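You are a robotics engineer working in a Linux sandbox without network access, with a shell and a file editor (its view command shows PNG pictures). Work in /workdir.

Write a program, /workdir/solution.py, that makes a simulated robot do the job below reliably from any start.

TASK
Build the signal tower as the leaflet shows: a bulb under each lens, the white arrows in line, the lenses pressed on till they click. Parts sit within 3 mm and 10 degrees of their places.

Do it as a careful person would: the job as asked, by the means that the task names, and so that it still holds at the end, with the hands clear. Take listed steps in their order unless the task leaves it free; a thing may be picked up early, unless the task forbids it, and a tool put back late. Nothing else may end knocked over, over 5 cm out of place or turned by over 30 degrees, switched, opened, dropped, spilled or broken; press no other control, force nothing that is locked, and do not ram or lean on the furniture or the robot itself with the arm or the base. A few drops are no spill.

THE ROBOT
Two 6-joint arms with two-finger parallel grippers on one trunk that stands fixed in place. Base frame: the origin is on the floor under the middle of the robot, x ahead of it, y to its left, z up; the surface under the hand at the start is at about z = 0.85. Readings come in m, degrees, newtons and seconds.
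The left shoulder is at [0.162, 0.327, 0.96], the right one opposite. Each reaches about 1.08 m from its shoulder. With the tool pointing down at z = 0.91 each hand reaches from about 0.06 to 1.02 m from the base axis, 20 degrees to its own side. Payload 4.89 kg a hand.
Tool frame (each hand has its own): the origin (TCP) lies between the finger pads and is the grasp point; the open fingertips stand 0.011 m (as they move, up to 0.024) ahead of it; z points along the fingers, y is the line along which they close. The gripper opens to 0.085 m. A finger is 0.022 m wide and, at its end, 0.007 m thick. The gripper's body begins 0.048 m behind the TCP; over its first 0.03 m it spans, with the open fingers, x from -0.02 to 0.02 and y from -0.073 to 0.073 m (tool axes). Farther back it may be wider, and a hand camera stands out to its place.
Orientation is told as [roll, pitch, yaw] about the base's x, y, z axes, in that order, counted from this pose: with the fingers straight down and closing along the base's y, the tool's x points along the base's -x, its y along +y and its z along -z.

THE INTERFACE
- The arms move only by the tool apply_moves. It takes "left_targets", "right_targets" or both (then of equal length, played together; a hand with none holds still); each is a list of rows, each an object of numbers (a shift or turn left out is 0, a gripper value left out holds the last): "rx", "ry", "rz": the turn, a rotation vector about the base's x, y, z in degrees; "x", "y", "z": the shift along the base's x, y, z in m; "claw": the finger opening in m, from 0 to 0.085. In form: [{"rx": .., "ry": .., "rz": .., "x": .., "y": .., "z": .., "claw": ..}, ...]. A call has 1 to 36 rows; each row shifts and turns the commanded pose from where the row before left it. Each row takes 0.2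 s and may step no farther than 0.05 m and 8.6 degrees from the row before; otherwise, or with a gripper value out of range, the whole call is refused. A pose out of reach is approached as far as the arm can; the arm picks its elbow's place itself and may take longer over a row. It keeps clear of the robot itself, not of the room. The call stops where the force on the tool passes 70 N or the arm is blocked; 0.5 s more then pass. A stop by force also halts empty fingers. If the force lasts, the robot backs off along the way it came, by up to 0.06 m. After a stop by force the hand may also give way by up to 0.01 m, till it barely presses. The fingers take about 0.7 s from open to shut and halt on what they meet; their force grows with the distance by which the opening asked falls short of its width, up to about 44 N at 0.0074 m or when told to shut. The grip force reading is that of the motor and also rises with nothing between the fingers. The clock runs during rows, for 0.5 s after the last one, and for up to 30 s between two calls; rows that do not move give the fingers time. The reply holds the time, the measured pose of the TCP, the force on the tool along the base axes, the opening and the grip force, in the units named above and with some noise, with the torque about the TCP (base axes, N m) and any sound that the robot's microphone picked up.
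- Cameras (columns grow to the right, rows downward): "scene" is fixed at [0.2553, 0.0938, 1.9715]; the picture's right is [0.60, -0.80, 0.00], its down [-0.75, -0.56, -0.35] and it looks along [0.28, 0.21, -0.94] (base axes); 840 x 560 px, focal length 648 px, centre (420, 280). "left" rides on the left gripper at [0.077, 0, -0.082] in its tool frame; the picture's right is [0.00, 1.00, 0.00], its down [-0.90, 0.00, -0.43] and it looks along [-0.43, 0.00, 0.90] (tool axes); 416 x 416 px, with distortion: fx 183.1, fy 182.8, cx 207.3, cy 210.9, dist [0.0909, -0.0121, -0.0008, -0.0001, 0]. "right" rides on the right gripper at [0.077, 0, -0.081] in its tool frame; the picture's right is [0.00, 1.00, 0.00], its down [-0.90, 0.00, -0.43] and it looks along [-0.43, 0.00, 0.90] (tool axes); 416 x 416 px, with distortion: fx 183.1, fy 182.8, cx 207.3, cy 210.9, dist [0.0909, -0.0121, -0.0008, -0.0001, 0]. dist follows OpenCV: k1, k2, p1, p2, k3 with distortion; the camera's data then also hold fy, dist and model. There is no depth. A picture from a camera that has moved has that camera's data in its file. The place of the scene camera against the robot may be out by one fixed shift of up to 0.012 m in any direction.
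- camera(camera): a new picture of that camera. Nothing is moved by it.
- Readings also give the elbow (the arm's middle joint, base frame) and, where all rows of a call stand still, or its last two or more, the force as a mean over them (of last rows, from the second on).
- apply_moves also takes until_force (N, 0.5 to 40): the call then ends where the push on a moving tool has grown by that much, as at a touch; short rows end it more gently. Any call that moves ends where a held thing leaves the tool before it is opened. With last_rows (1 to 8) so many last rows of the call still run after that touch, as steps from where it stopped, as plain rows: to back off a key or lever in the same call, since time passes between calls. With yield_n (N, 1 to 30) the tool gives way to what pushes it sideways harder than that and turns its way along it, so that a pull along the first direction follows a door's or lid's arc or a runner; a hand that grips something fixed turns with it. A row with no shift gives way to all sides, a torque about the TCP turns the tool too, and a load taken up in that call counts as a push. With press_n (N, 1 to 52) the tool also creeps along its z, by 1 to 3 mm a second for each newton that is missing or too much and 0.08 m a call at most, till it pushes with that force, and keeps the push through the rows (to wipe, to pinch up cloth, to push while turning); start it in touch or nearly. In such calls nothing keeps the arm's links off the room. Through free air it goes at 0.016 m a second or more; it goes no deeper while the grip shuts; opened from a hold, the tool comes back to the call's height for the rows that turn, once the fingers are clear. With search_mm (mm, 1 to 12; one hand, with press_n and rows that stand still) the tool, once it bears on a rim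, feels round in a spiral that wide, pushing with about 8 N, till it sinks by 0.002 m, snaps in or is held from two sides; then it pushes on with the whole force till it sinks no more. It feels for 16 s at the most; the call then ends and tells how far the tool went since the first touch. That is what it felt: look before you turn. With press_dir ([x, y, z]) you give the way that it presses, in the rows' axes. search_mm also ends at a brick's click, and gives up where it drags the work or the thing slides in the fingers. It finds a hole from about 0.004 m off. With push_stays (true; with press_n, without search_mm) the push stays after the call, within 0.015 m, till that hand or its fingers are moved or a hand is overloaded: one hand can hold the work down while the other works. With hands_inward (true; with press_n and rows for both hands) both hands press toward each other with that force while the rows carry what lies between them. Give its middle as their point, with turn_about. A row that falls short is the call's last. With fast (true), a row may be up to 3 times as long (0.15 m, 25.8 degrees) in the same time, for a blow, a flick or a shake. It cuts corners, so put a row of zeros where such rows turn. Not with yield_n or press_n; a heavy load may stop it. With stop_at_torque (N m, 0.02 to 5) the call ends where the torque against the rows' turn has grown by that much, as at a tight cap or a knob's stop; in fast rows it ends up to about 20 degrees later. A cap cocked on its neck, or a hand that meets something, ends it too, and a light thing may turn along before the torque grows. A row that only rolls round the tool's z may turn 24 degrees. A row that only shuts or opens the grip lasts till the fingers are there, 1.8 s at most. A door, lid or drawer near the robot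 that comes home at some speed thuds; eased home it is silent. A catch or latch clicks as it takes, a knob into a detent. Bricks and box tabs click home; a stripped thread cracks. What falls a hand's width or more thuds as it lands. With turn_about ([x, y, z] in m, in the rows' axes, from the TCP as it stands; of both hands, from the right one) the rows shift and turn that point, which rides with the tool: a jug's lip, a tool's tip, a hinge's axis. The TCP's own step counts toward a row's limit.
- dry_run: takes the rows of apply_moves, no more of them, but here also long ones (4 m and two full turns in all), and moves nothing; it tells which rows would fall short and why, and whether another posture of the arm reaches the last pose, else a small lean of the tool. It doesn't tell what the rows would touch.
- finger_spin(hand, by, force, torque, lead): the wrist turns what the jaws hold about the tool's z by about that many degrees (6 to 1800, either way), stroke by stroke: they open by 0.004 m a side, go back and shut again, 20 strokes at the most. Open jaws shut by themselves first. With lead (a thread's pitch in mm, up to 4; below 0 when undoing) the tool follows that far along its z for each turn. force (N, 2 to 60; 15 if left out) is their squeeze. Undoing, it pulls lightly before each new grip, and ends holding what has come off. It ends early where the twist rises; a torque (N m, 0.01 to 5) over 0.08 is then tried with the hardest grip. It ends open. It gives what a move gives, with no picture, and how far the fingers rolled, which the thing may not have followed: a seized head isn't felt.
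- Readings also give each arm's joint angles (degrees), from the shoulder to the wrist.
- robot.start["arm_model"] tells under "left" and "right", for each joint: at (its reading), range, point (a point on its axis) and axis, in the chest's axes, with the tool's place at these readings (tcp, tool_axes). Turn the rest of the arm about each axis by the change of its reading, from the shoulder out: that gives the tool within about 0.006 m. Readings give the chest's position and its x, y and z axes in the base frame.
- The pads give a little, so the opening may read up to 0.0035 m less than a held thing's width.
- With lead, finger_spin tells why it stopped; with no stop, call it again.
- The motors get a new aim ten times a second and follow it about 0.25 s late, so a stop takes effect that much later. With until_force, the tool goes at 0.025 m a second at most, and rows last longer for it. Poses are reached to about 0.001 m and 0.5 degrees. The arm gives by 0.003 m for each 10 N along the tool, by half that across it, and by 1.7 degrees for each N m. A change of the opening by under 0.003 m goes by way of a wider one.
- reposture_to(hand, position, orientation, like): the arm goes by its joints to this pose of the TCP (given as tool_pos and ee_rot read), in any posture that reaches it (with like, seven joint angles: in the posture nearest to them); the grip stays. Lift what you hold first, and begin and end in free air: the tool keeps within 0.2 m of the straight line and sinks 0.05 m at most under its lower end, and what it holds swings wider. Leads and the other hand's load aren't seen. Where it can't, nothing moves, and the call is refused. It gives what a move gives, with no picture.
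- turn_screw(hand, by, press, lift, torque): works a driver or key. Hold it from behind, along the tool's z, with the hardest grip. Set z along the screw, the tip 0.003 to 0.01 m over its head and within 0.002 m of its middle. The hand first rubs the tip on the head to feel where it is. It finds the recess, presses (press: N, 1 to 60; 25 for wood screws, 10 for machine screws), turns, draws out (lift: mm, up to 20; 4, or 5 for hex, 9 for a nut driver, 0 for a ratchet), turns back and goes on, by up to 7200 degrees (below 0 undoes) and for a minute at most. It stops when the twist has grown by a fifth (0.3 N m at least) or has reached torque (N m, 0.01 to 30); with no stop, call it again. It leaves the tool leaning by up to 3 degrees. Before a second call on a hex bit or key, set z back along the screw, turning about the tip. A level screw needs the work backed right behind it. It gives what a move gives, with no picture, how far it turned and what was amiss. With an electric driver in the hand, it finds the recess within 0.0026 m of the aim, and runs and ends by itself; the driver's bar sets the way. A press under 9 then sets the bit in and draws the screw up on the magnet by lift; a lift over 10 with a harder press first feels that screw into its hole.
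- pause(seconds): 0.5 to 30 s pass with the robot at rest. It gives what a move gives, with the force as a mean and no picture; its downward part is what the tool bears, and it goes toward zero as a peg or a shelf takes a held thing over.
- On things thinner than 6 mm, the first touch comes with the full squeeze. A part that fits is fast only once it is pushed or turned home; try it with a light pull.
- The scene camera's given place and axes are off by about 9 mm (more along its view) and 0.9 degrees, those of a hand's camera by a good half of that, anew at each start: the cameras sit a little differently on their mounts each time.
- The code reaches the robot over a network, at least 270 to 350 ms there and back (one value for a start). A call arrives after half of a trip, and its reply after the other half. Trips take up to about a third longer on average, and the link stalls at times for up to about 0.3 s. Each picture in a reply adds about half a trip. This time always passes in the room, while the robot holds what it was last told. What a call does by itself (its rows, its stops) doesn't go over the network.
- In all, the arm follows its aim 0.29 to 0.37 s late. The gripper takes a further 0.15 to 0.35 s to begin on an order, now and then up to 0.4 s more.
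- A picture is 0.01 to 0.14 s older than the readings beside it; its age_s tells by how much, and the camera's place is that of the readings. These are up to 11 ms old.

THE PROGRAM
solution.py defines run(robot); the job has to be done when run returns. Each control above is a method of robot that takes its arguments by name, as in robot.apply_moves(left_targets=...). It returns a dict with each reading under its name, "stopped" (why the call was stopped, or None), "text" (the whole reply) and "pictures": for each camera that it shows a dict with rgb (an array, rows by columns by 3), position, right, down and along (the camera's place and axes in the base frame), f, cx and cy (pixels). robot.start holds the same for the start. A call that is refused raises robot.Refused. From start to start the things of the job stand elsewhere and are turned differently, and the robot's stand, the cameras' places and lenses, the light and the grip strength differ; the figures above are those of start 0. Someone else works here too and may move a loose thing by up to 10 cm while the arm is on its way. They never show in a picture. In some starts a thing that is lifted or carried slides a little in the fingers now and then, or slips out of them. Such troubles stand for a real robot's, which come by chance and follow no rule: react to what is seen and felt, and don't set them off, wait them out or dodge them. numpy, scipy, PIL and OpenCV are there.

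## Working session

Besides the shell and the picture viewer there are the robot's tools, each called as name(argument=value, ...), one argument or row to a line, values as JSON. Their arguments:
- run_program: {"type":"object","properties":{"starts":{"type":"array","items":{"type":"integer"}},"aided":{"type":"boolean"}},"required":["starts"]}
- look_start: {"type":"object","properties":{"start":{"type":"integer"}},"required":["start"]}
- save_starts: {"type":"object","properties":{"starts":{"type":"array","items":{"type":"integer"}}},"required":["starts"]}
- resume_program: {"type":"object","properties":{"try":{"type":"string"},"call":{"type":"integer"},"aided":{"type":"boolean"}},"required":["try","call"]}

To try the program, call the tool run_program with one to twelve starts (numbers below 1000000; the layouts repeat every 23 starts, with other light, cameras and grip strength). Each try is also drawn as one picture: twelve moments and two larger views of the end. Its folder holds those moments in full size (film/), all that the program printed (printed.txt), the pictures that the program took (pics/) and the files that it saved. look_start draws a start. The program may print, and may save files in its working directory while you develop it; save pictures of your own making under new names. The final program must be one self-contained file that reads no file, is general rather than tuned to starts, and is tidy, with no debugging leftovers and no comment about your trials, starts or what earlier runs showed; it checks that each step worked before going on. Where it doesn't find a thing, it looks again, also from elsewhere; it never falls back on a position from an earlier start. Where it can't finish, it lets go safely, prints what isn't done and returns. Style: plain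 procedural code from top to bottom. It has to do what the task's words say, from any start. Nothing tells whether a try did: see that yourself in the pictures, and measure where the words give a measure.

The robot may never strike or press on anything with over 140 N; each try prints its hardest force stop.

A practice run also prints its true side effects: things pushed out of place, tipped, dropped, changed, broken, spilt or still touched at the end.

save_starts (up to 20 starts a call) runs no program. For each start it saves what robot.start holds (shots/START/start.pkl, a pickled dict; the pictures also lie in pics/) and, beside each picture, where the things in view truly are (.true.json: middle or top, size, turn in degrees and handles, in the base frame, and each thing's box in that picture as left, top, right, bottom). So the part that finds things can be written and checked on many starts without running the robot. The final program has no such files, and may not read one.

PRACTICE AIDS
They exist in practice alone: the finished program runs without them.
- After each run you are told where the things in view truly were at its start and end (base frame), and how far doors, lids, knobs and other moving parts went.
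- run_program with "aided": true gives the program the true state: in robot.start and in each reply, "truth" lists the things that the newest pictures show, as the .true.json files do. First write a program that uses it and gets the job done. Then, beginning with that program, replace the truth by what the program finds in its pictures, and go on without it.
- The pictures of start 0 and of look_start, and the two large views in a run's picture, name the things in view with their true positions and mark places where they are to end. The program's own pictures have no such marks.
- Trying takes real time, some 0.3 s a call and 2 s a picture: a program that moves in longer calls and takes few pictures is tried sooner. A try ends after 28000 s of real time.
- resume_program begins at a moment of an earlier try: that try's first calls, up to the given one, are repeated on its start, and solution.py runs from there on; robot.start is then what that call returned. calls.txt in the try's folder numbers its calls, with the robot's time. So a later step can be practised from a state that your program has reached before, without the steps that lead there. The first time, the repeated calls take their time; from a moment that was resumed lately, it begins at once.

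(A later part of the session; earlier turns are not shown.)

```bash
cd /workdir; cat src/a_head.py src/b_geom.py src/c_vision.py
```

```text
"""Builds the signal tower: bulb, green lens, bulb, orange lens, bulb, red lens."""
import functools
import itertools

import cv2
import numpy as np
from scipy.optimize import least_squares
from scipy.spatial.transform import Rotation

UP = np.array([0.0, 0.0, 1.0])
TOOL_DOWN = np.diag([-1.0, 1.0, -1.0])
HANDS = ("left", "right")
STEPS = ("bulb", "green", "bulb", "orange", "bulb", "red")
TABLE_HEIGHT = 0.85
WIDE_OPEN = 0.085
PRESSING_GAP = 0.009
RELEASE_PLAY = 0.014

# Every part is a body of revolution. An outline runs through points of
# (radius in mm, height in mm, material of the stretch that ends there).
NOTHING, BLACK, COLOUR, WHITE, GREY, SHADED, INSIDE = range(7)
CROWN = [(24.3, 0, BLACK), (20.8, 0, BLACK), (20.8, 6, BLACK), (19.8, 7, BLACK), (17, 7, BLACK), (17, 0, BLACK),
         (10.1, 0, BLACK), (10.1, 3, SHADED), (10.1, 7.9, WHITE), (7.5, 7.9, WHITE), (6.4, 7, WHITE),
         (6.4, 3, WHITE), (6.4, 0, SHADED), (0, 0, BLACK)]
SHELL = [(0, 37, BLACK), (21.5, 37, BLACK), (21.5, 32, BLACK), (21.5, 7.8, INSIDE), (21.5, 0, BLACK),
         (24.8, 0, BLACK), (24.8, 7.8, BLACK), (24.8, 32.6, COLOUR), (24.8, 39.4, BLACK)]
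OPEN_LENS = SHELL + [(r, h + 40, m) for r, h, m in CROWN]
OUTLINE = {
    "green": OPEN_LENS,
    "orange": OPEN_LENS,
    "red": SHELL + [(22.2, 42, BLACK), (0, 42, BLACK)],
    "bulb": [(0, 0, GREY), (5.9, 0, GREY), (5.9, 12, GREY), (7.9, 12, WHITE), (7.9, 26.3, WHITE),
             (6.4, 27, WHITE), (6.4, 29, COLOUR), (5.4, 30, COLOUR), (0, 30, COLOUR)],
    "foot": [(50, 0, BLACK), (50, 8, BLACK), (46, 12, BLACK), (12.5, 12, BLACK), (12.5, 43, GREY), (23, 43, BLACK),
             (24.8, 45.5, BLACK), (24.8, 74.5, BLACK)] + [(r, h + 75, m) for r, h, m in CROWN],
}
HUES = {"green": (110, 160), "orange": (15, 37), "red": (-20, 10), "bulb": (40, 66)}
HEIGHT = {kind: max(h for _, h, _ in line) / 1000 for kind, line in OUTLINE.items()}
RADIUS = {kind: max(r for r, _, _ in line) / 1000 for kind, line in OUTLINE.items()}
# Heights of the white arrows' broad ends and tips, in mm.
ARROWS = {"green": [(7, 1), (33, 39)], "orange": [(7, 1), (33, 39)], "red": [(7, 1)], "foot": [(67, 73.5)]}
FOOT_SEAT = 0.075
LENS_PITCH = 0.040
COLLAR = 0.008

# The kit board in its own frame: origin under the foot, x away from the foot's arrow.
BOARD_MIDDLE = np.array([-0.005, 0.0])
BOARD_HALF = np.array([0.08, 0.25])
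BOARD_THICKNESS = 0.012
HOLDERS = [(-0.045, 0.11), (-0.045, 0.16), (-0.045, 0.21)]
TUBE_RADIUS = 0.024
# The hand comes low only this near to the board; farther out it stays above ZONE_ROOF.
ZONE_FAR, ZONE_SIDE, ZONE_ROOF = 0.29, 0.44, 0.28
# On its way the hand stays above this height, below which a loose part may stand anywhere.
LOOSE_HEIGHT = 0.056
# Where the overviews aim (board frame) and from which bearing.
OVERVIEWS = [(-0.04, 0.2, 0), (-0.04, 0, 0), (-0.04, -0.2, 0), (0.12, -0.08, 70), (0.12, 0.08, -70)]

# Ways to hold a part: the height of the point held, how far that lies behind the fingertips and
# beside the middle of the pads, and a cost. The pads' corners get at a lying bulb or a far lens.
LENS_HOLDS = [(0.026, 0.014, 0, 0), (0.021, 0.012, 0, 25), (0.031, 0.005, 0.006, 70), (0.031, 0.005, -0.006, 70)]
BULB_HOLDS = [(0.021, 0.007, 0, 0), (0.020, 0.005, 0, 25), (0.021, 0.0042, 0.0068, 50), (0.021, 0.0042, -0.0068, 50)]


# ---------------------------------------------------------------- geometry

def unit(v):
    return v / (np.linalg.norm(v, axis=-1, keepdims=True) + 1e-12)


def turn(axis, degrees):
    return cv2.Rodrigues(np.radians(degrees) * np.asarray(axis, float))[0]


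def heading(degrees):
    return np.array([np.cos(np.radians(degrees)), np.sin(np.radians(degrees)), 0.0])


def azimuth(v):
    return np.degrees(np.arctan2(v[1], v[0]))


def wrap(degrees):
    return (degrees + 180) % 360 - 180


def angle_between(a, b):
    return np.degrees(np.arccos(np.clip(unit(a) @ unit(b), -1, 1)))


def frame_about(z, x=(0.8, 0.6, 0.01)):
    """Axes (as columns) with the given z and with x as near to the given one as may be."""
    z = unit(np.asarray(z, float))
    y = unit(np.cross(z, x))
    return np.column_stack([np.cross(y, z), y, z])


def make_part(kind, middle, axis=UP):
    """A part's z axis points to its top and, once 'arrow' is set, its x axis to its arrow."""
    return {"kind": kind, "middle": np.array(middle, float), "axes": frame_about(axis), "arrow": False}


def half_height(kind, axis):
    return HEIGHT[kind] / 2 * abs(axis[2]) + RADIUS[kind] * np.hypot(axis[0], axis[1])


def rims(part, margin=0.0):
    """Points round both ends of the part."""
    kind = part["kind"]
    points = [(RADIUS[kind] + margin) * heading(degrees) + side * (HEIGHT[kind] / 2 + margin) * UP
              for degrees in range(0, 360, 30) for side in (-1, 1)]
    return part["middle"] + np.array(points) @ part["axes"].T


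def to_board(job, points):
    return (points - job["board_origin"]) @ job["board_axes"]


def from_board(job, x, y, z=0.0):
    return job["board_origin"] + job["board_axes"] @ [x, y, z]


def outside_board(job, points):
    """Level distance from the board's edge; below zero over the board."""
    over = np.abs(to_board(job, points)[..., :2] - BOARD_MIDDLE) - BOARD_HALF
    return corner_distance(over[..., 0], over[..., 1])


def corner_distance(a, b):
    """Signed distance from the region where both a and b are below zero."""
    return np.hypot(np.maximum(a, 0), np.maximum(b, 0)) + np.minimum(np.maximum(a, b), 0)


def seat_of(job):
    """The middle of the face on which the next bulb and lens sit."""
    return from_board(job, 0, 0, BOARD_THICKNESS + FOOT_SEAT + LENS_PITCH * (job["done"] // 2))


def seated(job, step):
    """The part of a step as it sits in the finished tower; step -1 is the foot."""
    kind, bottom = (STEPS[step], FOOT_SEAT + LENS_PITCH * (step // 2)) if step >= 0 else ("foot", 0)
    return {"kind": kind, "middle": from_board(job, 0, 0, BOARD_THICKNESS + bottom + HEIGHT[kind] / 2),
            "axes": job["board_axes"] @ turn(UP, 180), "arrow": True}


def tower_top(job):
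    """The highest lens that is in place, or else the foot."""
    return seated(job, job["done"] // 2 * 2 - 1)


def on_tower(job, place):
    return to_board(job, place)[2] > BOARD_THICKNESS + FOOT_SEAT


def upright(part):
    return part["axes"][2, 2] > 0.8


def tool_for(part, grip):
    """The pose of the tool that holds the part so; a grip is the part's pose in the tool frame."""
    axes = part["axes"] @ grip["axes"].T
    return part["middle"] - axes @ grip["middle"], axes


def as_held(grip, place, axes):
    return dict(grip, middle=place + axes @ grip["middle"], axes=axes @ grip["axes"])


# ---------------------------------------------------------------- pictures

def ramp(value, zero, one):
    return np.clip((value - zero) / (one - zero), 0, 1)


def make_view(job, camera, picture):
    """A picture scaled so that the table top is a neutral 1, with its camera's data."""
    rgb = picture["rgb"].astype(np.float32)
    sample = rgb[::4, ::4].reshape(-1, 3)
    sample = sample[sample.max(axis=1) < 253]
    ranked = sample[np.argsort(sample.min(axis=1))]
    white = ranked[int(0.62 * len(ranked)):int(0.88 * len(ranked))].mean(axis=0)
    view = {"camera": camera, "rgb": rgb / white, "given_place": np.array(picture["position"], float),
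            "given_axes": frame_about(picture["along"], picture["right"]),
            "focal": np.array([picture["f"], picture.get("fy", picture["f"])]),
            "centre": np.array([picture["cx"], picture["cy"]]),
            "dist": np.array(picture.get("dist", np.zeros(5)), float),
            "mount": job["mount"][camera], "hidden": np.zeros(rgb.shape[:2], np.float32)}
    if camera in HANDS:
        view["tool"] = read_pose(job["reply"], camera)
        place, axes = job["camera"][camera]
        for low, high in hand_boxes(job["reply"][camera + "_finger_gap"]):
            corners = (np.array(list(itertools.product(*zip(low, high)))) - place) @ axes
            view = masked(view, view["given_place"] + corners @ view["given_axes"].T)
        view["hidden"] = cv2.dilate(view["hidden"], np.ones((3, 3)))
        view["hidden"][int(0.88 * rgb.shape[0]):] = 1
    return view


def masked(view, points):
    """The view without what lies behind the hull of these points."""
    hull = cv2.convexHull(np.round(project(view, points)).astype(np.int32))
    return dict(view, hidden=cv2.fillConvexPoly(view["hidden"].copy(), hull, 1.0))


def take_view(job, camera):
    return make_view(job, camera, job["robot"].camera(camera=camera)["pictures"][camera])


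def camera_pose(view, change=0.0):
    """Where the camera really is: as given, corrected for how it sits on its mount."""
    mount = view["mount"] + change
    return (view["given_place"] + view["given_axes"] @ mount[:3],
            view["given_axes"] @ cv2.Rodrigues(mount[3:])[0])


def project(view, points, change=0.0):
    place, axes = camera_pose(view, change)
    seen = (points - place) @ axes
    depth = np.maximum(seen[..., 2], 1e-3)
    x, y = seen[..., 0] / depth, seen[..., 1] / depth
    k1, k2, p1, p2, k3 = view["dist"]
    rr = np.minimum(x * x + y * y, 3.0)
    gain = 1 + rr * (k1 + rr * (k2 + rr * k3)) + np.clip(2 * p1 * y + 2 * p2 * x, -0.1, 0.1)
    return np.stack([x * gain + p2 * rr, y * gain + p1 * rr], axis=-1) * view["focal"] + view["centre"]


def rays_through(view, pixels):
    flat = ((np.asarray(pixels, float) - view["centre"]) / view["focal"]).reshape(-1, 1, 2)
    flat = cv2.undistortPoints(flat, np.eye(3), view["dist"])[:, 0]
    return unit(np.c_[flat, np.ones(len(flat))]) @ camera_pose(view)[1].T


def sample(image, pixels, outside=0.0):
    """The image's values at any array of pixels."""
    flat = np.clip(pixels.reshape(-1, 2), -9, 9999).astype(np.float32)
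    padded = np.pad(flat, ((0, 256 - len(flat) % 256), (0, 0))).reshape(-1, 256, 2)
    values = cv2.remap(image, padded, None, cv2.INTER_LINEAR, borderValue=(outside,) * 4)
    return values.reshape((-1,) + image.shape[2:])[:len(flat)].reshape(pixels.shape[:-1] + image.shape[2:])


def in_sight(view, pixels):
    return sample(view["hidden"], pixels, 1.0) < 0.01


def brightness(rgb):
    return rgb @ np.float32([0.3, 0.55, 0.15])


def tint(rgb, kind):
    """How much of the part's colour a pixel holds."""
    r, g, b = rgb[..., 0], rgb[..., 1], rgb[..., 2]
    if kind == "green":
        return g - (r + b) / 2
    return r - (g + b) / 2 if kind == "red" else (r + g) / 2 - b


# ---------------------------------------------------------------- fitting the outlines to pictures

def eye_in_part(part, view):
    """The camera's place in the frame of the part's outline, in mm."""
    return 1000 * ((camera_pose(view)[0] - part["middle"]) @ part["axes"] + HEIGHT[part["kind"]] / 2 * UP)


def cast(kind, eye, rays):
    """The material that each ray meets first."""
    nearest, material = np.full(len(rays), np.inf), np.full(len(rays), NOTHING)
    rise = np.where(np.abs(rays[:, 2]) < 1e-9, 1e-9, rays[:, 2])
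    a, b, c = rays[:, 0] ** 2 + rays[:, 1] ** 2 + 1e-12, rays[:, :2] @ eye[:2], eye[:2] @ eye[:2]
    for (r0, h0, _), (r1, h1, stuff) in zip(OUTLINE[kind], OUTLINE[kind][1:]):
        if h0 == h1:
            t = (h0 - eye[2]) / rise
            rr = (a * t + 2 * b) * t + c
            hit = (rr - r0 ** 2) * (rr - r1 ** 2) <= 0
        else:
            slope = (r1 - r0) / (h1 - h0)
            at_eye = r0 + slope * (eye[2] - h0)
            qa, qb, qc = a - (slope * rise) ** 2, b - at_eye * slope * rise, c - at_eye ** 2
            root = qb * qb - qa * qc
            t = (-qb - np.sign(h1 - h0) * np.sqrt(np.maximum(root, 0))) / qa
            h = eye[2] + t * rise
            hit = (root > 0) & ((h - h0) * (h - h1) <= 0)
        hit &= (t > 0) & (t < nearest)
        nearest[hit], material[hit] = t[hit], stuff
    return material


def visible_edges(part, view):
    """Points where two materials meet in the view: place and crossing direction (part frame), materials."""
    kind, eye = part["kind"], eye_in_part(part, view)
    points, tangents = [], []
    for (r0, h0, _), (r1, h1, _) in zip(OUTLINE[kind], OUTLINE[kind][1:]):
        around = np.linspace(0, 2 * np.pi, int(14 * np.sqrt(r0)), endpoint=False)
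        heights = np.full(len(around), float(h0))
        if r0 == r1 and h1 > h0 and np.hypot(*eye[:2]) > r0:
            levels = np.arange(h0 + 1, h1, 0.45 * np.sqrt(r0))
            limbs = np.arctan2(eye[1], eye[0]) + np.arccos(r0 / np.hypot(*eye[:2])) * np.array([-1, 1])
            around, heights = np.r_[around, np.repeat(limbs, len(levels))], np.r_[heights, levels, levels]
        points.append(np.c_[r0 * np.cos(around), r0 * np.sin(around), heights])
        tangents.append(np.where((heights == h0)[:, None], np.c_[-np.sin(around), np.cos(around), 0 * around], UP))
    points = np.vstack(points)
    rays = unit(points - eye)
    across = unit(np.cross(rays, np.vstack(tangents)))
    probes = np.vstack([rays + pixels / view["focal"][0] * across for pixels in (-1.5, -0.02, 0.02, 1.5)])
    wide_before, before, after, wide_after = cast(kind, eye, probes).reshape(4, -1)
    keep = (before != after) & (wide_before == before) & (wide_after == after) & (np.maximum(before, after) < SHADED)
    return points[keep] / 1000 - HEIGHT[kind] / 2 * UP, across[keep], before[keep], after[keep]


def measure_edges(part, view, reach, held=False):
    """Looks for each expected edge within 'reach' pixels: points, normals, offsets found, weights."""
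    points, across, before, after = visible_edges(part, view)
    pixels = project(view, part["middle"] + points @ part["axes"].T)
    keep = in_sight(view, pixels) | (held & (before != NOTHING) & (after != NOTHING))
    points, across, before, after, pixels = (a[keep] for a in (points, across, before, after, pixels))
    places, across = part["middle"] + points @ part["axes"].T, across @ part["axes"].T
    along = project(view, places + 1e-3 * np.cross(across, places - camera_pose(view)[0])) - pixels
    normals = unit(along[:, ::-1] * [1, -1])
    normals *= np.sign(np.sum(normals * (project(view, places + 1e-4 * across) - pixels), axis=1))[:, None]

    shifts = np.arange(-reach - 1, reach + 1.01, 0.5)
    strips = sample(view["rgb"], pixels[:, None] + shifts[:, None] * normals[:, None])
    change = strips[:, 2:] - strips[:, :-2]
    lighter = ((before == BLACK) * 1.0 - (after == BLACK))[:, None]
    more_colour = ((after == COLOUR) * 1.0 - (before == COLOUR))[:, None]
    response = lighter * brightness(change) + more_colour * tint(change, part["kind"])
    response = np.where((lighter == 0) & (more_colour == 0), np.abs(brightness(change)), response)
    shifts = shifts[2:-2]
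    left, middle, right = response[:, :-2], response[:, 1:-1], response[:, 2:]
    peaks = np.where((middle >= left) & (middle > right), np.maximum(middle, 0), 0)
    best = np.arange(len(peaks)), np.argmax(np.sqrt(peaks) * np.exp(-0.5 * (shifts / reach) ** 2), axis=1)
    bend = np.minimum(left[best] - 2 * middle[best] + right[best], -1e-6)
    offsets = shifts[best[1]] + np.clip(0.25 * (left[best] - right[best]) / bend, -0.25, 0.25)
    return points, normals, offsets, ramp(peaks[best], 0.015, 0.09)


def moved(part, change):
    """The part shifted by change[:3] and turned about its middle by change[3:6]."""
    return dict(part, middle=part["middle"] + change[:3], axes=cv2.Rodrigues(change[3:6])[0] @ part["axes"])


def fit_edges(part, views, freedom=None, reaches=(5, 3, 2, 1.5), held=False):
    """Moves the part till its edges lie on the pictures' edges. Gives it and the share of edges matched.

    The columns of 'freedom' are the changes allowed, each at its likely size: a shift, a turn, and
    a change of the camera's mount, which is written back.
    """
    if freedom is None:
        freedom = freedoms(0.01 * np.eye(3), 0.3 * part["axes"].T[:2])
    total, matched = np.zeros(freedom.shape[1]), 0.0
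    for reach in reaches:
        slopes, offsets, weights = [], [], []
        for view in views:
            points, normals, found, weight = measure_edges(part, view, reach, held)
            along_normal = []
            for change in [np.zeros(12), *(0.01 * freedom.T)]:
                other = moved(part, change)
                pixels = project(view, other["middle"] + points @ other["axes"].T, change[6:])
                along_normal.append(np.sum(pixels * normals, axis=1))
            slopes.append((np.array(along_normal[1:]) - along_normal[0]).T / 0.01)
            offsets.append(found)
            weights.append(weight)
        slopes, offsets, weights = np.vstack(slopes), np.concatenate(offsets), np.concatenate(weights)
        if len(offsets) < 8:
            return part, 0.0
        step = np.zeros_like(total)
        for spread in reach * np.array([1, 0.6, 0.4, 0.3, 0.3]):
            weighted = slopes.T * (weights / (1 + ((offsets - slopes @ step) / spread) ** 2) ** 2) * 4
            step = np.linalg.solve(weighted @ slopes + np.eye(len(step)), weighted @ offsets - total)
        total += step
        part = moved(part, freedom @ step)
        views[0]["mount"] += (freedom @ step)[6:]
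        matched = np.mean(weights * (np.abs(offsets - slopes @ step) < 0.7))
    return part, matched


def freedoms(shifts=(), turns=(), mount=False):
    columns = [np.r_[shift, np.zeros(9)] for shift in shifts]
    columns += [np.r_[np.zeros(3), axis, np.zeros(6)] for axis in turns]
    if mount:
        columns += list(np.diag([0] * 6 + [0.004] * 3 + [0.008] * 3)[6:])
    return np.array(columns).T
```

```bash
cd /workdir; cat src/d_find.py src/f_survey.py
```

```text
# ---------------------------------------------------------------- finding things

def colour_map(view, kind):
    """How surely each pixel has the part's colour."""
    if kind not in view:
        hue, saturation, value = cv2.split(cv2.cvtColor(cv2.GaussianBlur(view["rgb"], (0, 0), 0.6), cv2.COLOR_RGB2HSV))
        low, high = HUES[kind]
        view[kind] = (ramp(np.abs(wrap(hue - (low + high) / 2)) - (high - low) / 2, 3, -1) * ramp(saturation, 0.13, 0.26)
                      * ramp(saturation * value, 0.04, 0.08)).astype(np.float32)
    return view[kind]


def likeness(part, view, places):
    """How much the view looks as if the part stood at each of the places (0 to 1), and whether it shows them."""
    kind, eye = part["kind"], eye_in_part(part, view)
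    pixels, middle = project(view, places), project(view, part["middle"])
    shown = in_sight(view, pixels)
    if not shown.any() or np.abs(middle - view["centre"]).max() > 1.2 * view["centre"].max():
        return np.zeros(len(places)), np.zeros(len(places), bool)
    corners = np.array(list(itertools.product((-1, 1), repeat=3))) * [RADIUS[kind], RADIUS[kind], HEIGHT[kind] / 2]
    half = int(min(90, np.abs(project(view, part["middle"] + corners @ part["axes"].T) - middle).max())) + 3
    patch = np.stack(np.meshgrid(*[np.arange(-half, half + 1)] * 2), axis=-1)
    material = cast(kind, eye, rays_through(view, middle + patch) @ part["axes"]).reshape(patch.shape[:2])
    window = cv2.dilate(np.float32(material != NOTHING), np.ones((3, 3)), iterations=2 + half // 15)
    shade = np.float32([0.65, 0.15, 0.4, 0.7, 0.55, 0.35, 0.1])[material]
    shade = (shade - np.average(shade, weights=window)) * window
    coloured = np.float32((material == COLOUR) | (material == INSIDE))

    low = np.floor(pixels[shown].min(axis=0)) - 1
    size = np.ceil(pixels[shown].max(axis=0) - low).astype(int) + 2 + 2 * half

    def correlate(image, template):
        area = cv2.getRectSubPix(image, tuple(map(int, size)), tuple(low - half + (size - 1) / 2))
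        return sample(cv2.matchTemplate(area, np.float32(template), cv2.TM_CCORR), pixels - low)

    grey = np.minimum(brightness(view["rgb"]), 0.7)
    spread = correlate(grey ** 2, window) - correlate(grey, window) ** 2 / window.sum()
    score = correlate(grey, shade) / np.sqrt((np.abs(spread) + 0.002 * window.sum()) * np.sum(shade ** 2) + 1e-9)
    if kind != "foot":
        colour = colour_map(view, kind)
        overlap = 2 * correlate(colour, coloured) / (coloured.sum() + correlate(colour, window) + 2)
        score = overlap if kind == "bulb" else (score + overlap) / 2
    return score * shown, shown


def grid(xs, ys):
    return np.stack(np.meshgrid(xs, ys, [0.0], indexing="ij"), axis=-1)[:, :, 0]


def fit_loose(part, views, reaches=(5, 3, 2, 1.5)):
    """Fits a part at rest. A bulb is too faint to show a small tilt: it is taken to stand or to lie flat."""
    freedom = None
    if part["kind"] == "bulb":
        freedom = freedoms(np.diag([0.01, 0.01, 0.0006]), [0.3 * UP] if part["axes"][2, 2] < 0.7 else [])
    return fit_edges(part, views, freedom, reaches)


def agreement(part, views):
    """The part's likeness in each of the views that show it."""
    scores = [likeness(part, view, part["middle"][None]) for view in views]
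    return [score[0] for score, shown in scores if shown[0]]


def identify(job, kind, views, near, radius):
    """The part that best explains the views near a place, whichever way up it rests; None if there is none."""
    steps = np.arange(-radius, radius, 0.001 if kind == "bulb" else 0.002)
    spots = (grid(steps, steps) + [near[0], near[1], job["board_origin"][2]]).reshape(-1, 3)
    if on_tower(job, near):
        spots = np.vstack([spots + (to_board(job, seat_of(job))[2] + rise) * UP for rise in (0, COLLAR)])
    else:
        beyond = outside_board(job, spots)
        on_flange = np.linalg.norm(to_board(job, spots), axis=1) < RADIUS["foot"]
        spots = np.vstack([spots[beyond > -0.006], spots[beyond < 0.006] + BOARD_THICKNESS * UP,
                           spots[on_flange] + 2 * BOARD_THICKNESS * UP])
    axes = [UP] + [heading(degrees) for degrees in range(0, 360, 30)]
    if kind != "bulb":
        axes += [-UP] + [sign * turn(heading(degrees), 17) @ UP for degrees in range(0, 360, 60) for sign in (1, -1)]
    guesses = []
    for axis in axes:
        places = spots + half_height(kind, axis) * UP
        guess = make_part(kind, places.mean(axis=0), axis)
        total = sum(likeness(guess, view, places)[0] for view in views)
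        guesses.append((total.max(), make_part(kind, places[total.argmax()], axis)))
    guesses = [guess for _, guess in sorted(guesses, key=lambda guess: -guess[0])[:4]]
    if kind != "bulb":
        guesses.append(make_part(kind, guesses[0]["middle"], -guesses[0]["axes"][:, 2]))
    best, best_score = None, 0.0
    for guess in guesses:
        part, matched = fit_loose(guess, views, (3, 2, 2, 1.5))
        scores = agreement(part, views)
        if scores and max(scores) > 0.55 and matched > 0.3 and np.mean(scores) + matched > best_score:
            best, best_score = dict(part, score=np.mean(scores)), np.mean(scores) + matched
    return best


def find_arrow(part, views):
    """The part with its x axis through its white arrow; None if the views don't show that."""
    kind = part["kind"]
    degrees = np.arange(360)
    outward = np.array([heading(d) for d in degrees]) @ part["axes"].T
    total, weight = np.zeros(360), np.zeros(360)
    for view in views:
        grey, eye = brightness(view["rgb"]), camera_pose(view)[0]
        contrasts = []
        for broad, tip in ARROWS[kind]:
            heights = (broad + np.array([0.15, 0.35, 0.55]) * (tip - broad)) / 1000 - HEIGHT[kind] / 2
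            ring = part["middle"] + 0.0253 * outward + heights[:, None, None] * part["axes"][:, 2]
            pixels = project(view, ring)
            line = sample(grey, pixels).mean(axis=0)
            line = np.mean([np.roll(line, k) for k in range(-3, 4)], axis=0)
            beside = np.maximum(np.roll(line, 14), np.roll(line, -14))
            contrasts.append((line - beside) / (line + beside + 0.1))
        square = np.sum(outward * unit(eye - ring[1]), axis=1) * in_sight(view, pixels[1])
        share = ramp(square, 0.1, 0.4)
        total += share * (np.min(contrasts, axis=0) + np.mean(contrasts, axis=0)) / 2
        weight += share
    score = total / (weight + 0.15)
    peak = score.argmax()
    if score[peak] < 0.13:
        return None
    around = peak + np.arange(-8, 9)
    centre = np.average(around, weights=np.maximum(score[around % 360] - score[peak] / 2, 0))
    return dict(part, axes=part["axes"] @ turn(UP, centre), arrow=True)


def coloured_spots(job, kind, views):
    """Places near the board that show the part's colour though no such part is known there, the best first."""
    known = job["parts"] + [seated(job, step) for step in range(job["done"])]
    known += [as_held(job["load"], *tool_pose(job))] if job["load"] else []
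    known = [part["middle"] for part in known if part["kind"] == kind]
    found = []
    for view in views:
        count, _, stats, middles = cv2.connectedComponentsWithStats(np.uint8(colour_map(view, kind) > 0.3))
        eye = camera_pose(view)[0]
        for area, ray in zip(stats[1:, cv2.CC_STAT_AREA], rays_through(view, np.nan_to_num(middles))[1:]):
            if ray[2] > -0.35 or any(np.linalg.norm(np.cross(place - eye, ray)) < 0.65 * HEIGHT[kind] for place in known):
                continue
            distance = (job["board_origin"][2] + 0.025 - eye[2]) / ray[2]
            size = np.sqrt(area) * distance / view["focal"][0] / RADIUS[kind]
            x, y, _ = to_board(job, eye + distance * ray)
            if 0.3 < size < 3 and -0.4 < x < ZONE_FAR and abs(y) < ZONE_SIDE:
                found.append((eye + distance * ray, min(size, 1.5)))
    spots = []
    while found:
        groups = [[f for f in found if np.linalg.norm(f[0] - place) < RADIUS[kind] + 0.015] for place, _ in found]
        group = max(groups, key=lambda members: sum(size for _, size in members))
        spots.append(np.mean([place for place, _ in group], axis=0))
        found = [f for f in found if not any(f is member for member in group)]
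    return spots


def note_parts(job, views):
    """Notes the loose parts that the views show at new places."""
    for kind in dict.fromkeys(STEPS[job["done"]:]):
        found = [identify(job, kind, views, spot, 0.03) for spot in coloured_spots(job, kind, views)[:6]]
        for part in sorted(filter(None, found), key=lambda part: -part["score"]):
            apart = [np.linalg.norm(part["middle"] - other["middle"]) for other in job["parts"] if other["kind"] == kind]
            if part["score"] > (0.18 if kind == "bulb" else 0.45) and min(apart, default=1) > 1.8 * RADIUS[kind]:
                job["parts"].append(part)


def forget(job, part):
    job["parts"] = [other for other in job["parts"] if other is not part]


def find_clutter(job, views):
    """Dark, tall things round the board as upright cylinders (x, y, radius, top): what no view sees through."""
    cell = 0.002
    cells = job["board_origin"] + grid(np.arange(-0.25, ZONE_FAR + 0.02, cell),
                                       np.arange(-ZONE_SIDE, ZONE_SIDE, cell)) @ job["board_axes"].T
    light = [ramp(cv2.morphologyEx(view["rgb"].min(axis=2), cv2.MORPH_OPEN, np.ones((3, 3))), 0.35, 0.6)
             for view in views]

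    def see_through(places, heights):
        through, seen = 0.1, 0.1
        for (view, image), height in itertools.product(zip(views, light), heights):
            pixels = project(view, places + height * UP)
            shown = in_sight(view, pixels)
            through, seen = through + sample(image, pixels) * shown, seen + shown
        return np.sqrt(through / seen)

    clear = np.float32(np.minimum(see_through(cells, np.arange(0.035, 0.1, 0.015)), 0.7))
    distance = np.linalg.norm(grid(*[np.arange(-16, 17) * cell] * 2), axis=2)
    disc, ring = np.float32(distance < TUBE_RADIUS), np.float32(np.abs(distance - TUBE_RADIUS - 0.003) < 0.003)
    inner, outer = (cv2.filter2D(clear, -1, region / region.sum()) for region in (disc, ring))
    score = (outer - inner) / (inner + 0.3) * (inner < 0.42) * (outside_board(job, cells) > 0)
    clutter = []
    while score.max() > 0.13:
        best = np.unravel_index(score.argmax(), score.shape)
        apart, top = np.linalg.norm(cells - cells[best], axis=2), 0.1
        inside = apart < TUBE_RADIUS
        while top < ZONE_ROOF and see_through(cells[inside], [top]).mean() < inner[best] + 0.25:
            top += 0.004
        clutter.append((*cells[best][:2], TUBE_RADIUS + 0.001, job["board_origin"][2] + top + 0.003))
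        score[apart < 2 * TUBE_RADIUS] = 0
    return clutter


def find_boards(views):
    """Likely poses (place, degrees) of the kit board: an oblong darker than the table, black in its middle."""
    cell = 0.005
    cells = grid(np.arange(0.1, 1.3, cell), np.arange(-1.0, 1.0, cell)) + (TABLE_HEIGHT + BOARD_THICKNESS) * UP
    around = grid(*[np.arange(-55, 56) * cell] * 2)
    greys = [cv2.GaussianBlur(brightness(view["rgb"]), (0, 0), 1) for view in views]

    def seen(shift):
        pixels = [project(view, cells + shift) for view in views]
        return np.array([np.where(in_sight(v, at), sample(g, at), np.nan) for v, g, at in zip(views, greys, pixels)])

    def count(signs, region):
        image = np.float32(np.nan_to_num(signs).max(axis=0))
        return cv2.filter2D(image, -1, np.float32(region), borderType=cv2.BORDER_CONSTANT)

    scores, angles = [], np.arange(0, 180, 3)
    for degrees in angles:
        outline = 0
        for side in (0, 1):
            outward = heading(degrees + 90 * side)
            ahead, behind = seen(0.008 * outward), seen(-0.008 * outward)
            within = np.abs(around @ np.cross(UP, outward)) < BOARD_HALF[1 - side]
            for sign, outer, inner in ((1, ahead, behind), (-1, behind, ahead)):
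                edge = within * ramp(np.abs(sign * around @ outward - BOARD_HALF[side]), cell, 0)
                outline += count(ramp(outer / (inner + 0.01), 1.05, 1.2) * ramp(outer, 0.45, 0.6), edge)
        scores.append(outline * cell / (4 * BOARD_HALF.sum()))
    distance, grey = np.linalg.norm(around, axis=2), seen(0)
    flange, table = distance < 0.045, (distance > 0.1) & (distance < 0.25)
    score = (np.max(scores, axis=0) * np.minimum(count(ramp(grey, 0.55, 0.4), flange / flange.sum()) / 0.7, 1)
             * np.minimum(count(ramp(grey, 0.6, 0.75), table / table.sum()) / 0.4, 1)
             * np.minimum(count(ramp(np.abs(grey - 0.6), 0.25, 0.15), (distance < 0.08) & ~flange) / 350, 1))
    boards = []
    while len(boards) < 3 and score.max() > 0.15:
        best = np.unravel_index(score.argmax(), score.shape)
        boards.append((cells[best], angles[np.argmax(scores, axis=0)[best]]))
        score[np.linalg.norm(cells - cells[best], axis=2) < 0.1] = 0
    return boards


# ---------------------------------------------------------------- surveying

def look_round(job, aims):
    """Pictures for aims of (target, bearing from the board's x, elevation, distance), as far as they can be had."""
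    ahead = azimuth(job["board_axes"][:, 0])
    views = [look_at(job, target, ahead + bearing, elevation, distance)
             for target, bearing, elevation, distance in aims]
    return [view for view in views if view]


def overviews(job):
    return look_round(job, [(from_board(job, x, y), bearing, 65, 0.36) for x, y, bearing in OVERVIEWS])


def tower_views(job):
    sides = [(-90, 65, 0.15), (-45, 45, 0.22), (0, 35, 0.13), (45, 80, 0.16), (90, 60, 0.15)]
    return look_round(job, [(seat_of(job), *side) for side in sides])


def match_readings(job, views):
    """Splits the step from the tool's place to its camera's into a part that turns with the hand and a fixed one."""
    hand = job["hand"]
    terms = np.vstack([np.c_[view["tool"][1], np.eye(3)] for view in views] + [0.1 * np.eye(6)[3:]])
    steps = np.concatenate([view["given_place"] - view["tool"][0] for view in views] + [np.zeros(3)])
    turning, job["offset"][hand] = np.linalg.lstsq(terms, steps, rcond=None)[0].reshape(2, 3)
    job["camera"][hand] = turning, job["camera"][hand][1]


def calibrate(job, views):
    """Finds the tower's place and, with it, how the hand's camera sits on its mount. False if it isn't there."""
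    expected, mount = tower_top(job), job["mount"][job["hand"]]
    offsets = grid(*[np.arange(-0.06, 0.06, 0.001)] * 2).reshape(-1, 3)
    sightings = []
    for view in views:
        places = expected["middle"] + offsets @ view["given_axes"].T
        score = likeness(expected, view, places)[0]
        if score.max() > 0.45:
            sightings.append((view, project(view, places[score.argmax()])))
    if len(sightings) < 3:
        return False
    freedom = freedoms(np.diag([0.03, 0.03, 0.003]), mount=True)

    def misfits(amounts):
        change = freedom @ amounts
        return np.concatenate([project(view, expected["middle"] + change[:3], change[6:]) - pixel
                               for view, pixel in sightings] + [amounts])

    change, before = freedom @ least_squares(misfits, np.zeros(9), loss="soft_l1").x, mount.copy()
    mount += change[6:]
    found, matched = fit_edges(moved(expected, change), views, freedoms(0.01 * np.eye(3), mount=True),
                               (5, 4, 3, 2, 1.5, 1.5))
    if matched < 0.35:
        mount[:] = before
        return False
    job["board_origin"] = job["board_origin"] + found["middle"] - expected["middle"]
    match_readings(job, views)
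    return True


def follow_tower(job, views, hiding):
    """Corrects the tower's place by pictures of its top, of which the given parts hide some."""
    for part in hiding + [seated(job, job["done"] - 1)] * (job["done"] % 2):
        views = [masked(view, rims(part, 0.002)) for view in views]
    top = tower_top(job)
    found, matched = fit_edges(top, views, freedoms(0.002 * np.eye(3)[:2]))
    if matched > 0.45:
        job["board_origin"] = job["board_origin"] + found["middle"] - top["middle"]


def survey(job, place, degrees):
    """Measures the tower's foot near a place, and all that stands round it. False if no foot is there."""
    degrees += 180 * (heading(degrees) @ place < 0)
    job.update(board_origin=place - BOARD_THICKNESS * UP, board_axes=turn(UP, degrees), parts=[], clutter=[])
    job["hands"] = sorted(HANDS, key=lambda hand: np.linalg.norm(job["arm"][hand]["base"] - place))
    job["hand"] = job["hands"][1]
    park(job)
    job["hand"] = job["hands"][0]
    far_views = overviews(job)
    if not calibrate(job, far_views):
        return False
    job["clutter"] = find_clutter(job, far_views)
    near_views = tower_views(job)
    if not calibrate(job, far_views + near_views):
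        return False
    foot = find_arrow(seated(job, -1), near_views)
    if not foot:
        foot = find_arrow(seated(job, -1), look_round(job, [(seat_of(job), b, 40, 0.15) for b in (150, 0, -150)]))
    if not foot:
        return False
    job["board_axes"] = foot["axes"] @ turn(UP, 180)
    job["clutter"] = find_clutter(job, far_views + near_views)
    note_parts(job, far_views)
    return True


def find_tower(job):
    """Finds the kit board in the scene camera's picture, if need be once more with both arms drawn back."""
    views = [make_view(job, "scene", job["robot"].start["pictures"]["scene"])]
    if any(survey(job, *board) for board in find_boards(views)[:1]):
        return True
    views = []
    for job["hand"] in HANDS:
        park(job)
        views.append(take_view(job, job["hand"]))
    return any(survey(job, *board) for board in find_boards(views + [take_view(job, "scene")]))


def use_hand(job, hand):
    """Hands the work over to this hand, which first measures the tower for itself."""
    if hand != job["hand"]:
        park(job)
        job["hand"] = hand
        calibrate(job, tower_views(job))


def examine(job, part):
    """Looks closely at a part from several sides, a lens till its arrow is seen, and notes how it lies.

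    Gives the pictures, or none if the part isn't there.
    """
    kind, views, found = part["kind"], [], None
    outward = azimuth(part["middle"] - job["arm"][job["hand"]]["base"])
    for aside in (45, -45, -135, 135):
        view = look_at(job, part["middle"], outward + aside, 45, slack=180 if len(views) < 2 else 30)
        if view is None:
            continue
        views.append(view)
        if len(views) < 2:
            continue
        found = identify(job, kind, views, part["middle"], 0.016)
        if kind != "bulb" and (not found or min(agreement(found, views)) < 0.3):
            found = None
            break
        if found and kind != "bulb" and upright(found):
            found["axes"] = frame_about(found["axes"][:, 2], heading(outward))
            found = find_arrow(found, views) or found
        if found and (kind == "bulb" or found["arrow"] or not upright(found)):
            break
    if found:
        part.update(found)
    else:
        forget(job, part)
    note_parts(job, views[-2:] if found else views[-1:])
    return views if found else []


def urgency(job, part):
    """Of several like parts, the surest and freest goes first, and a far one before the tower is in its way."""
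    others = [np.linalg.norm(part["middle"] - other["middle"]) for other in job["parts"] if other is not part]
    reach = np.linalg.norm(part["middle"] - job["arm"][job["hand"]]["base"])
    return 10 * on_tower(job, part["middle"]) + 5 * min(part.get("score", 1), 0.65) + 10 * min([0.07] + others) + reach


def locate(job, kind):
    """A loose part of this kind and close pictures of it; looks farther and farther while none is found."""
    tiles = [(x, y, bearing) for x, bearing in ((-0.16, 0), (0.0, 100), (0.18, -100)) for y in (-0.3, -0.1, 0.1, 0.3)]
    for search in ["known", "overview", *tiles]:
        if search == "overview":
            note_parts(job, overviews(job))
        elif search != "known":
            x, y, bearing = search
            note_parts(job, look_round(job, [(from_board(job, x, y), bearing + b, 60, 0.24) for b in (-40, 40)]))
        for _ in range(4):
            known = [part for part in job["parts"] if part["kind"] == kind]
            if not known:
                break
            part = max(known, key=lambda part: urgency(job, part))
            views = examine(job, part)
            if views:
                return part, views
    return None, []
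```

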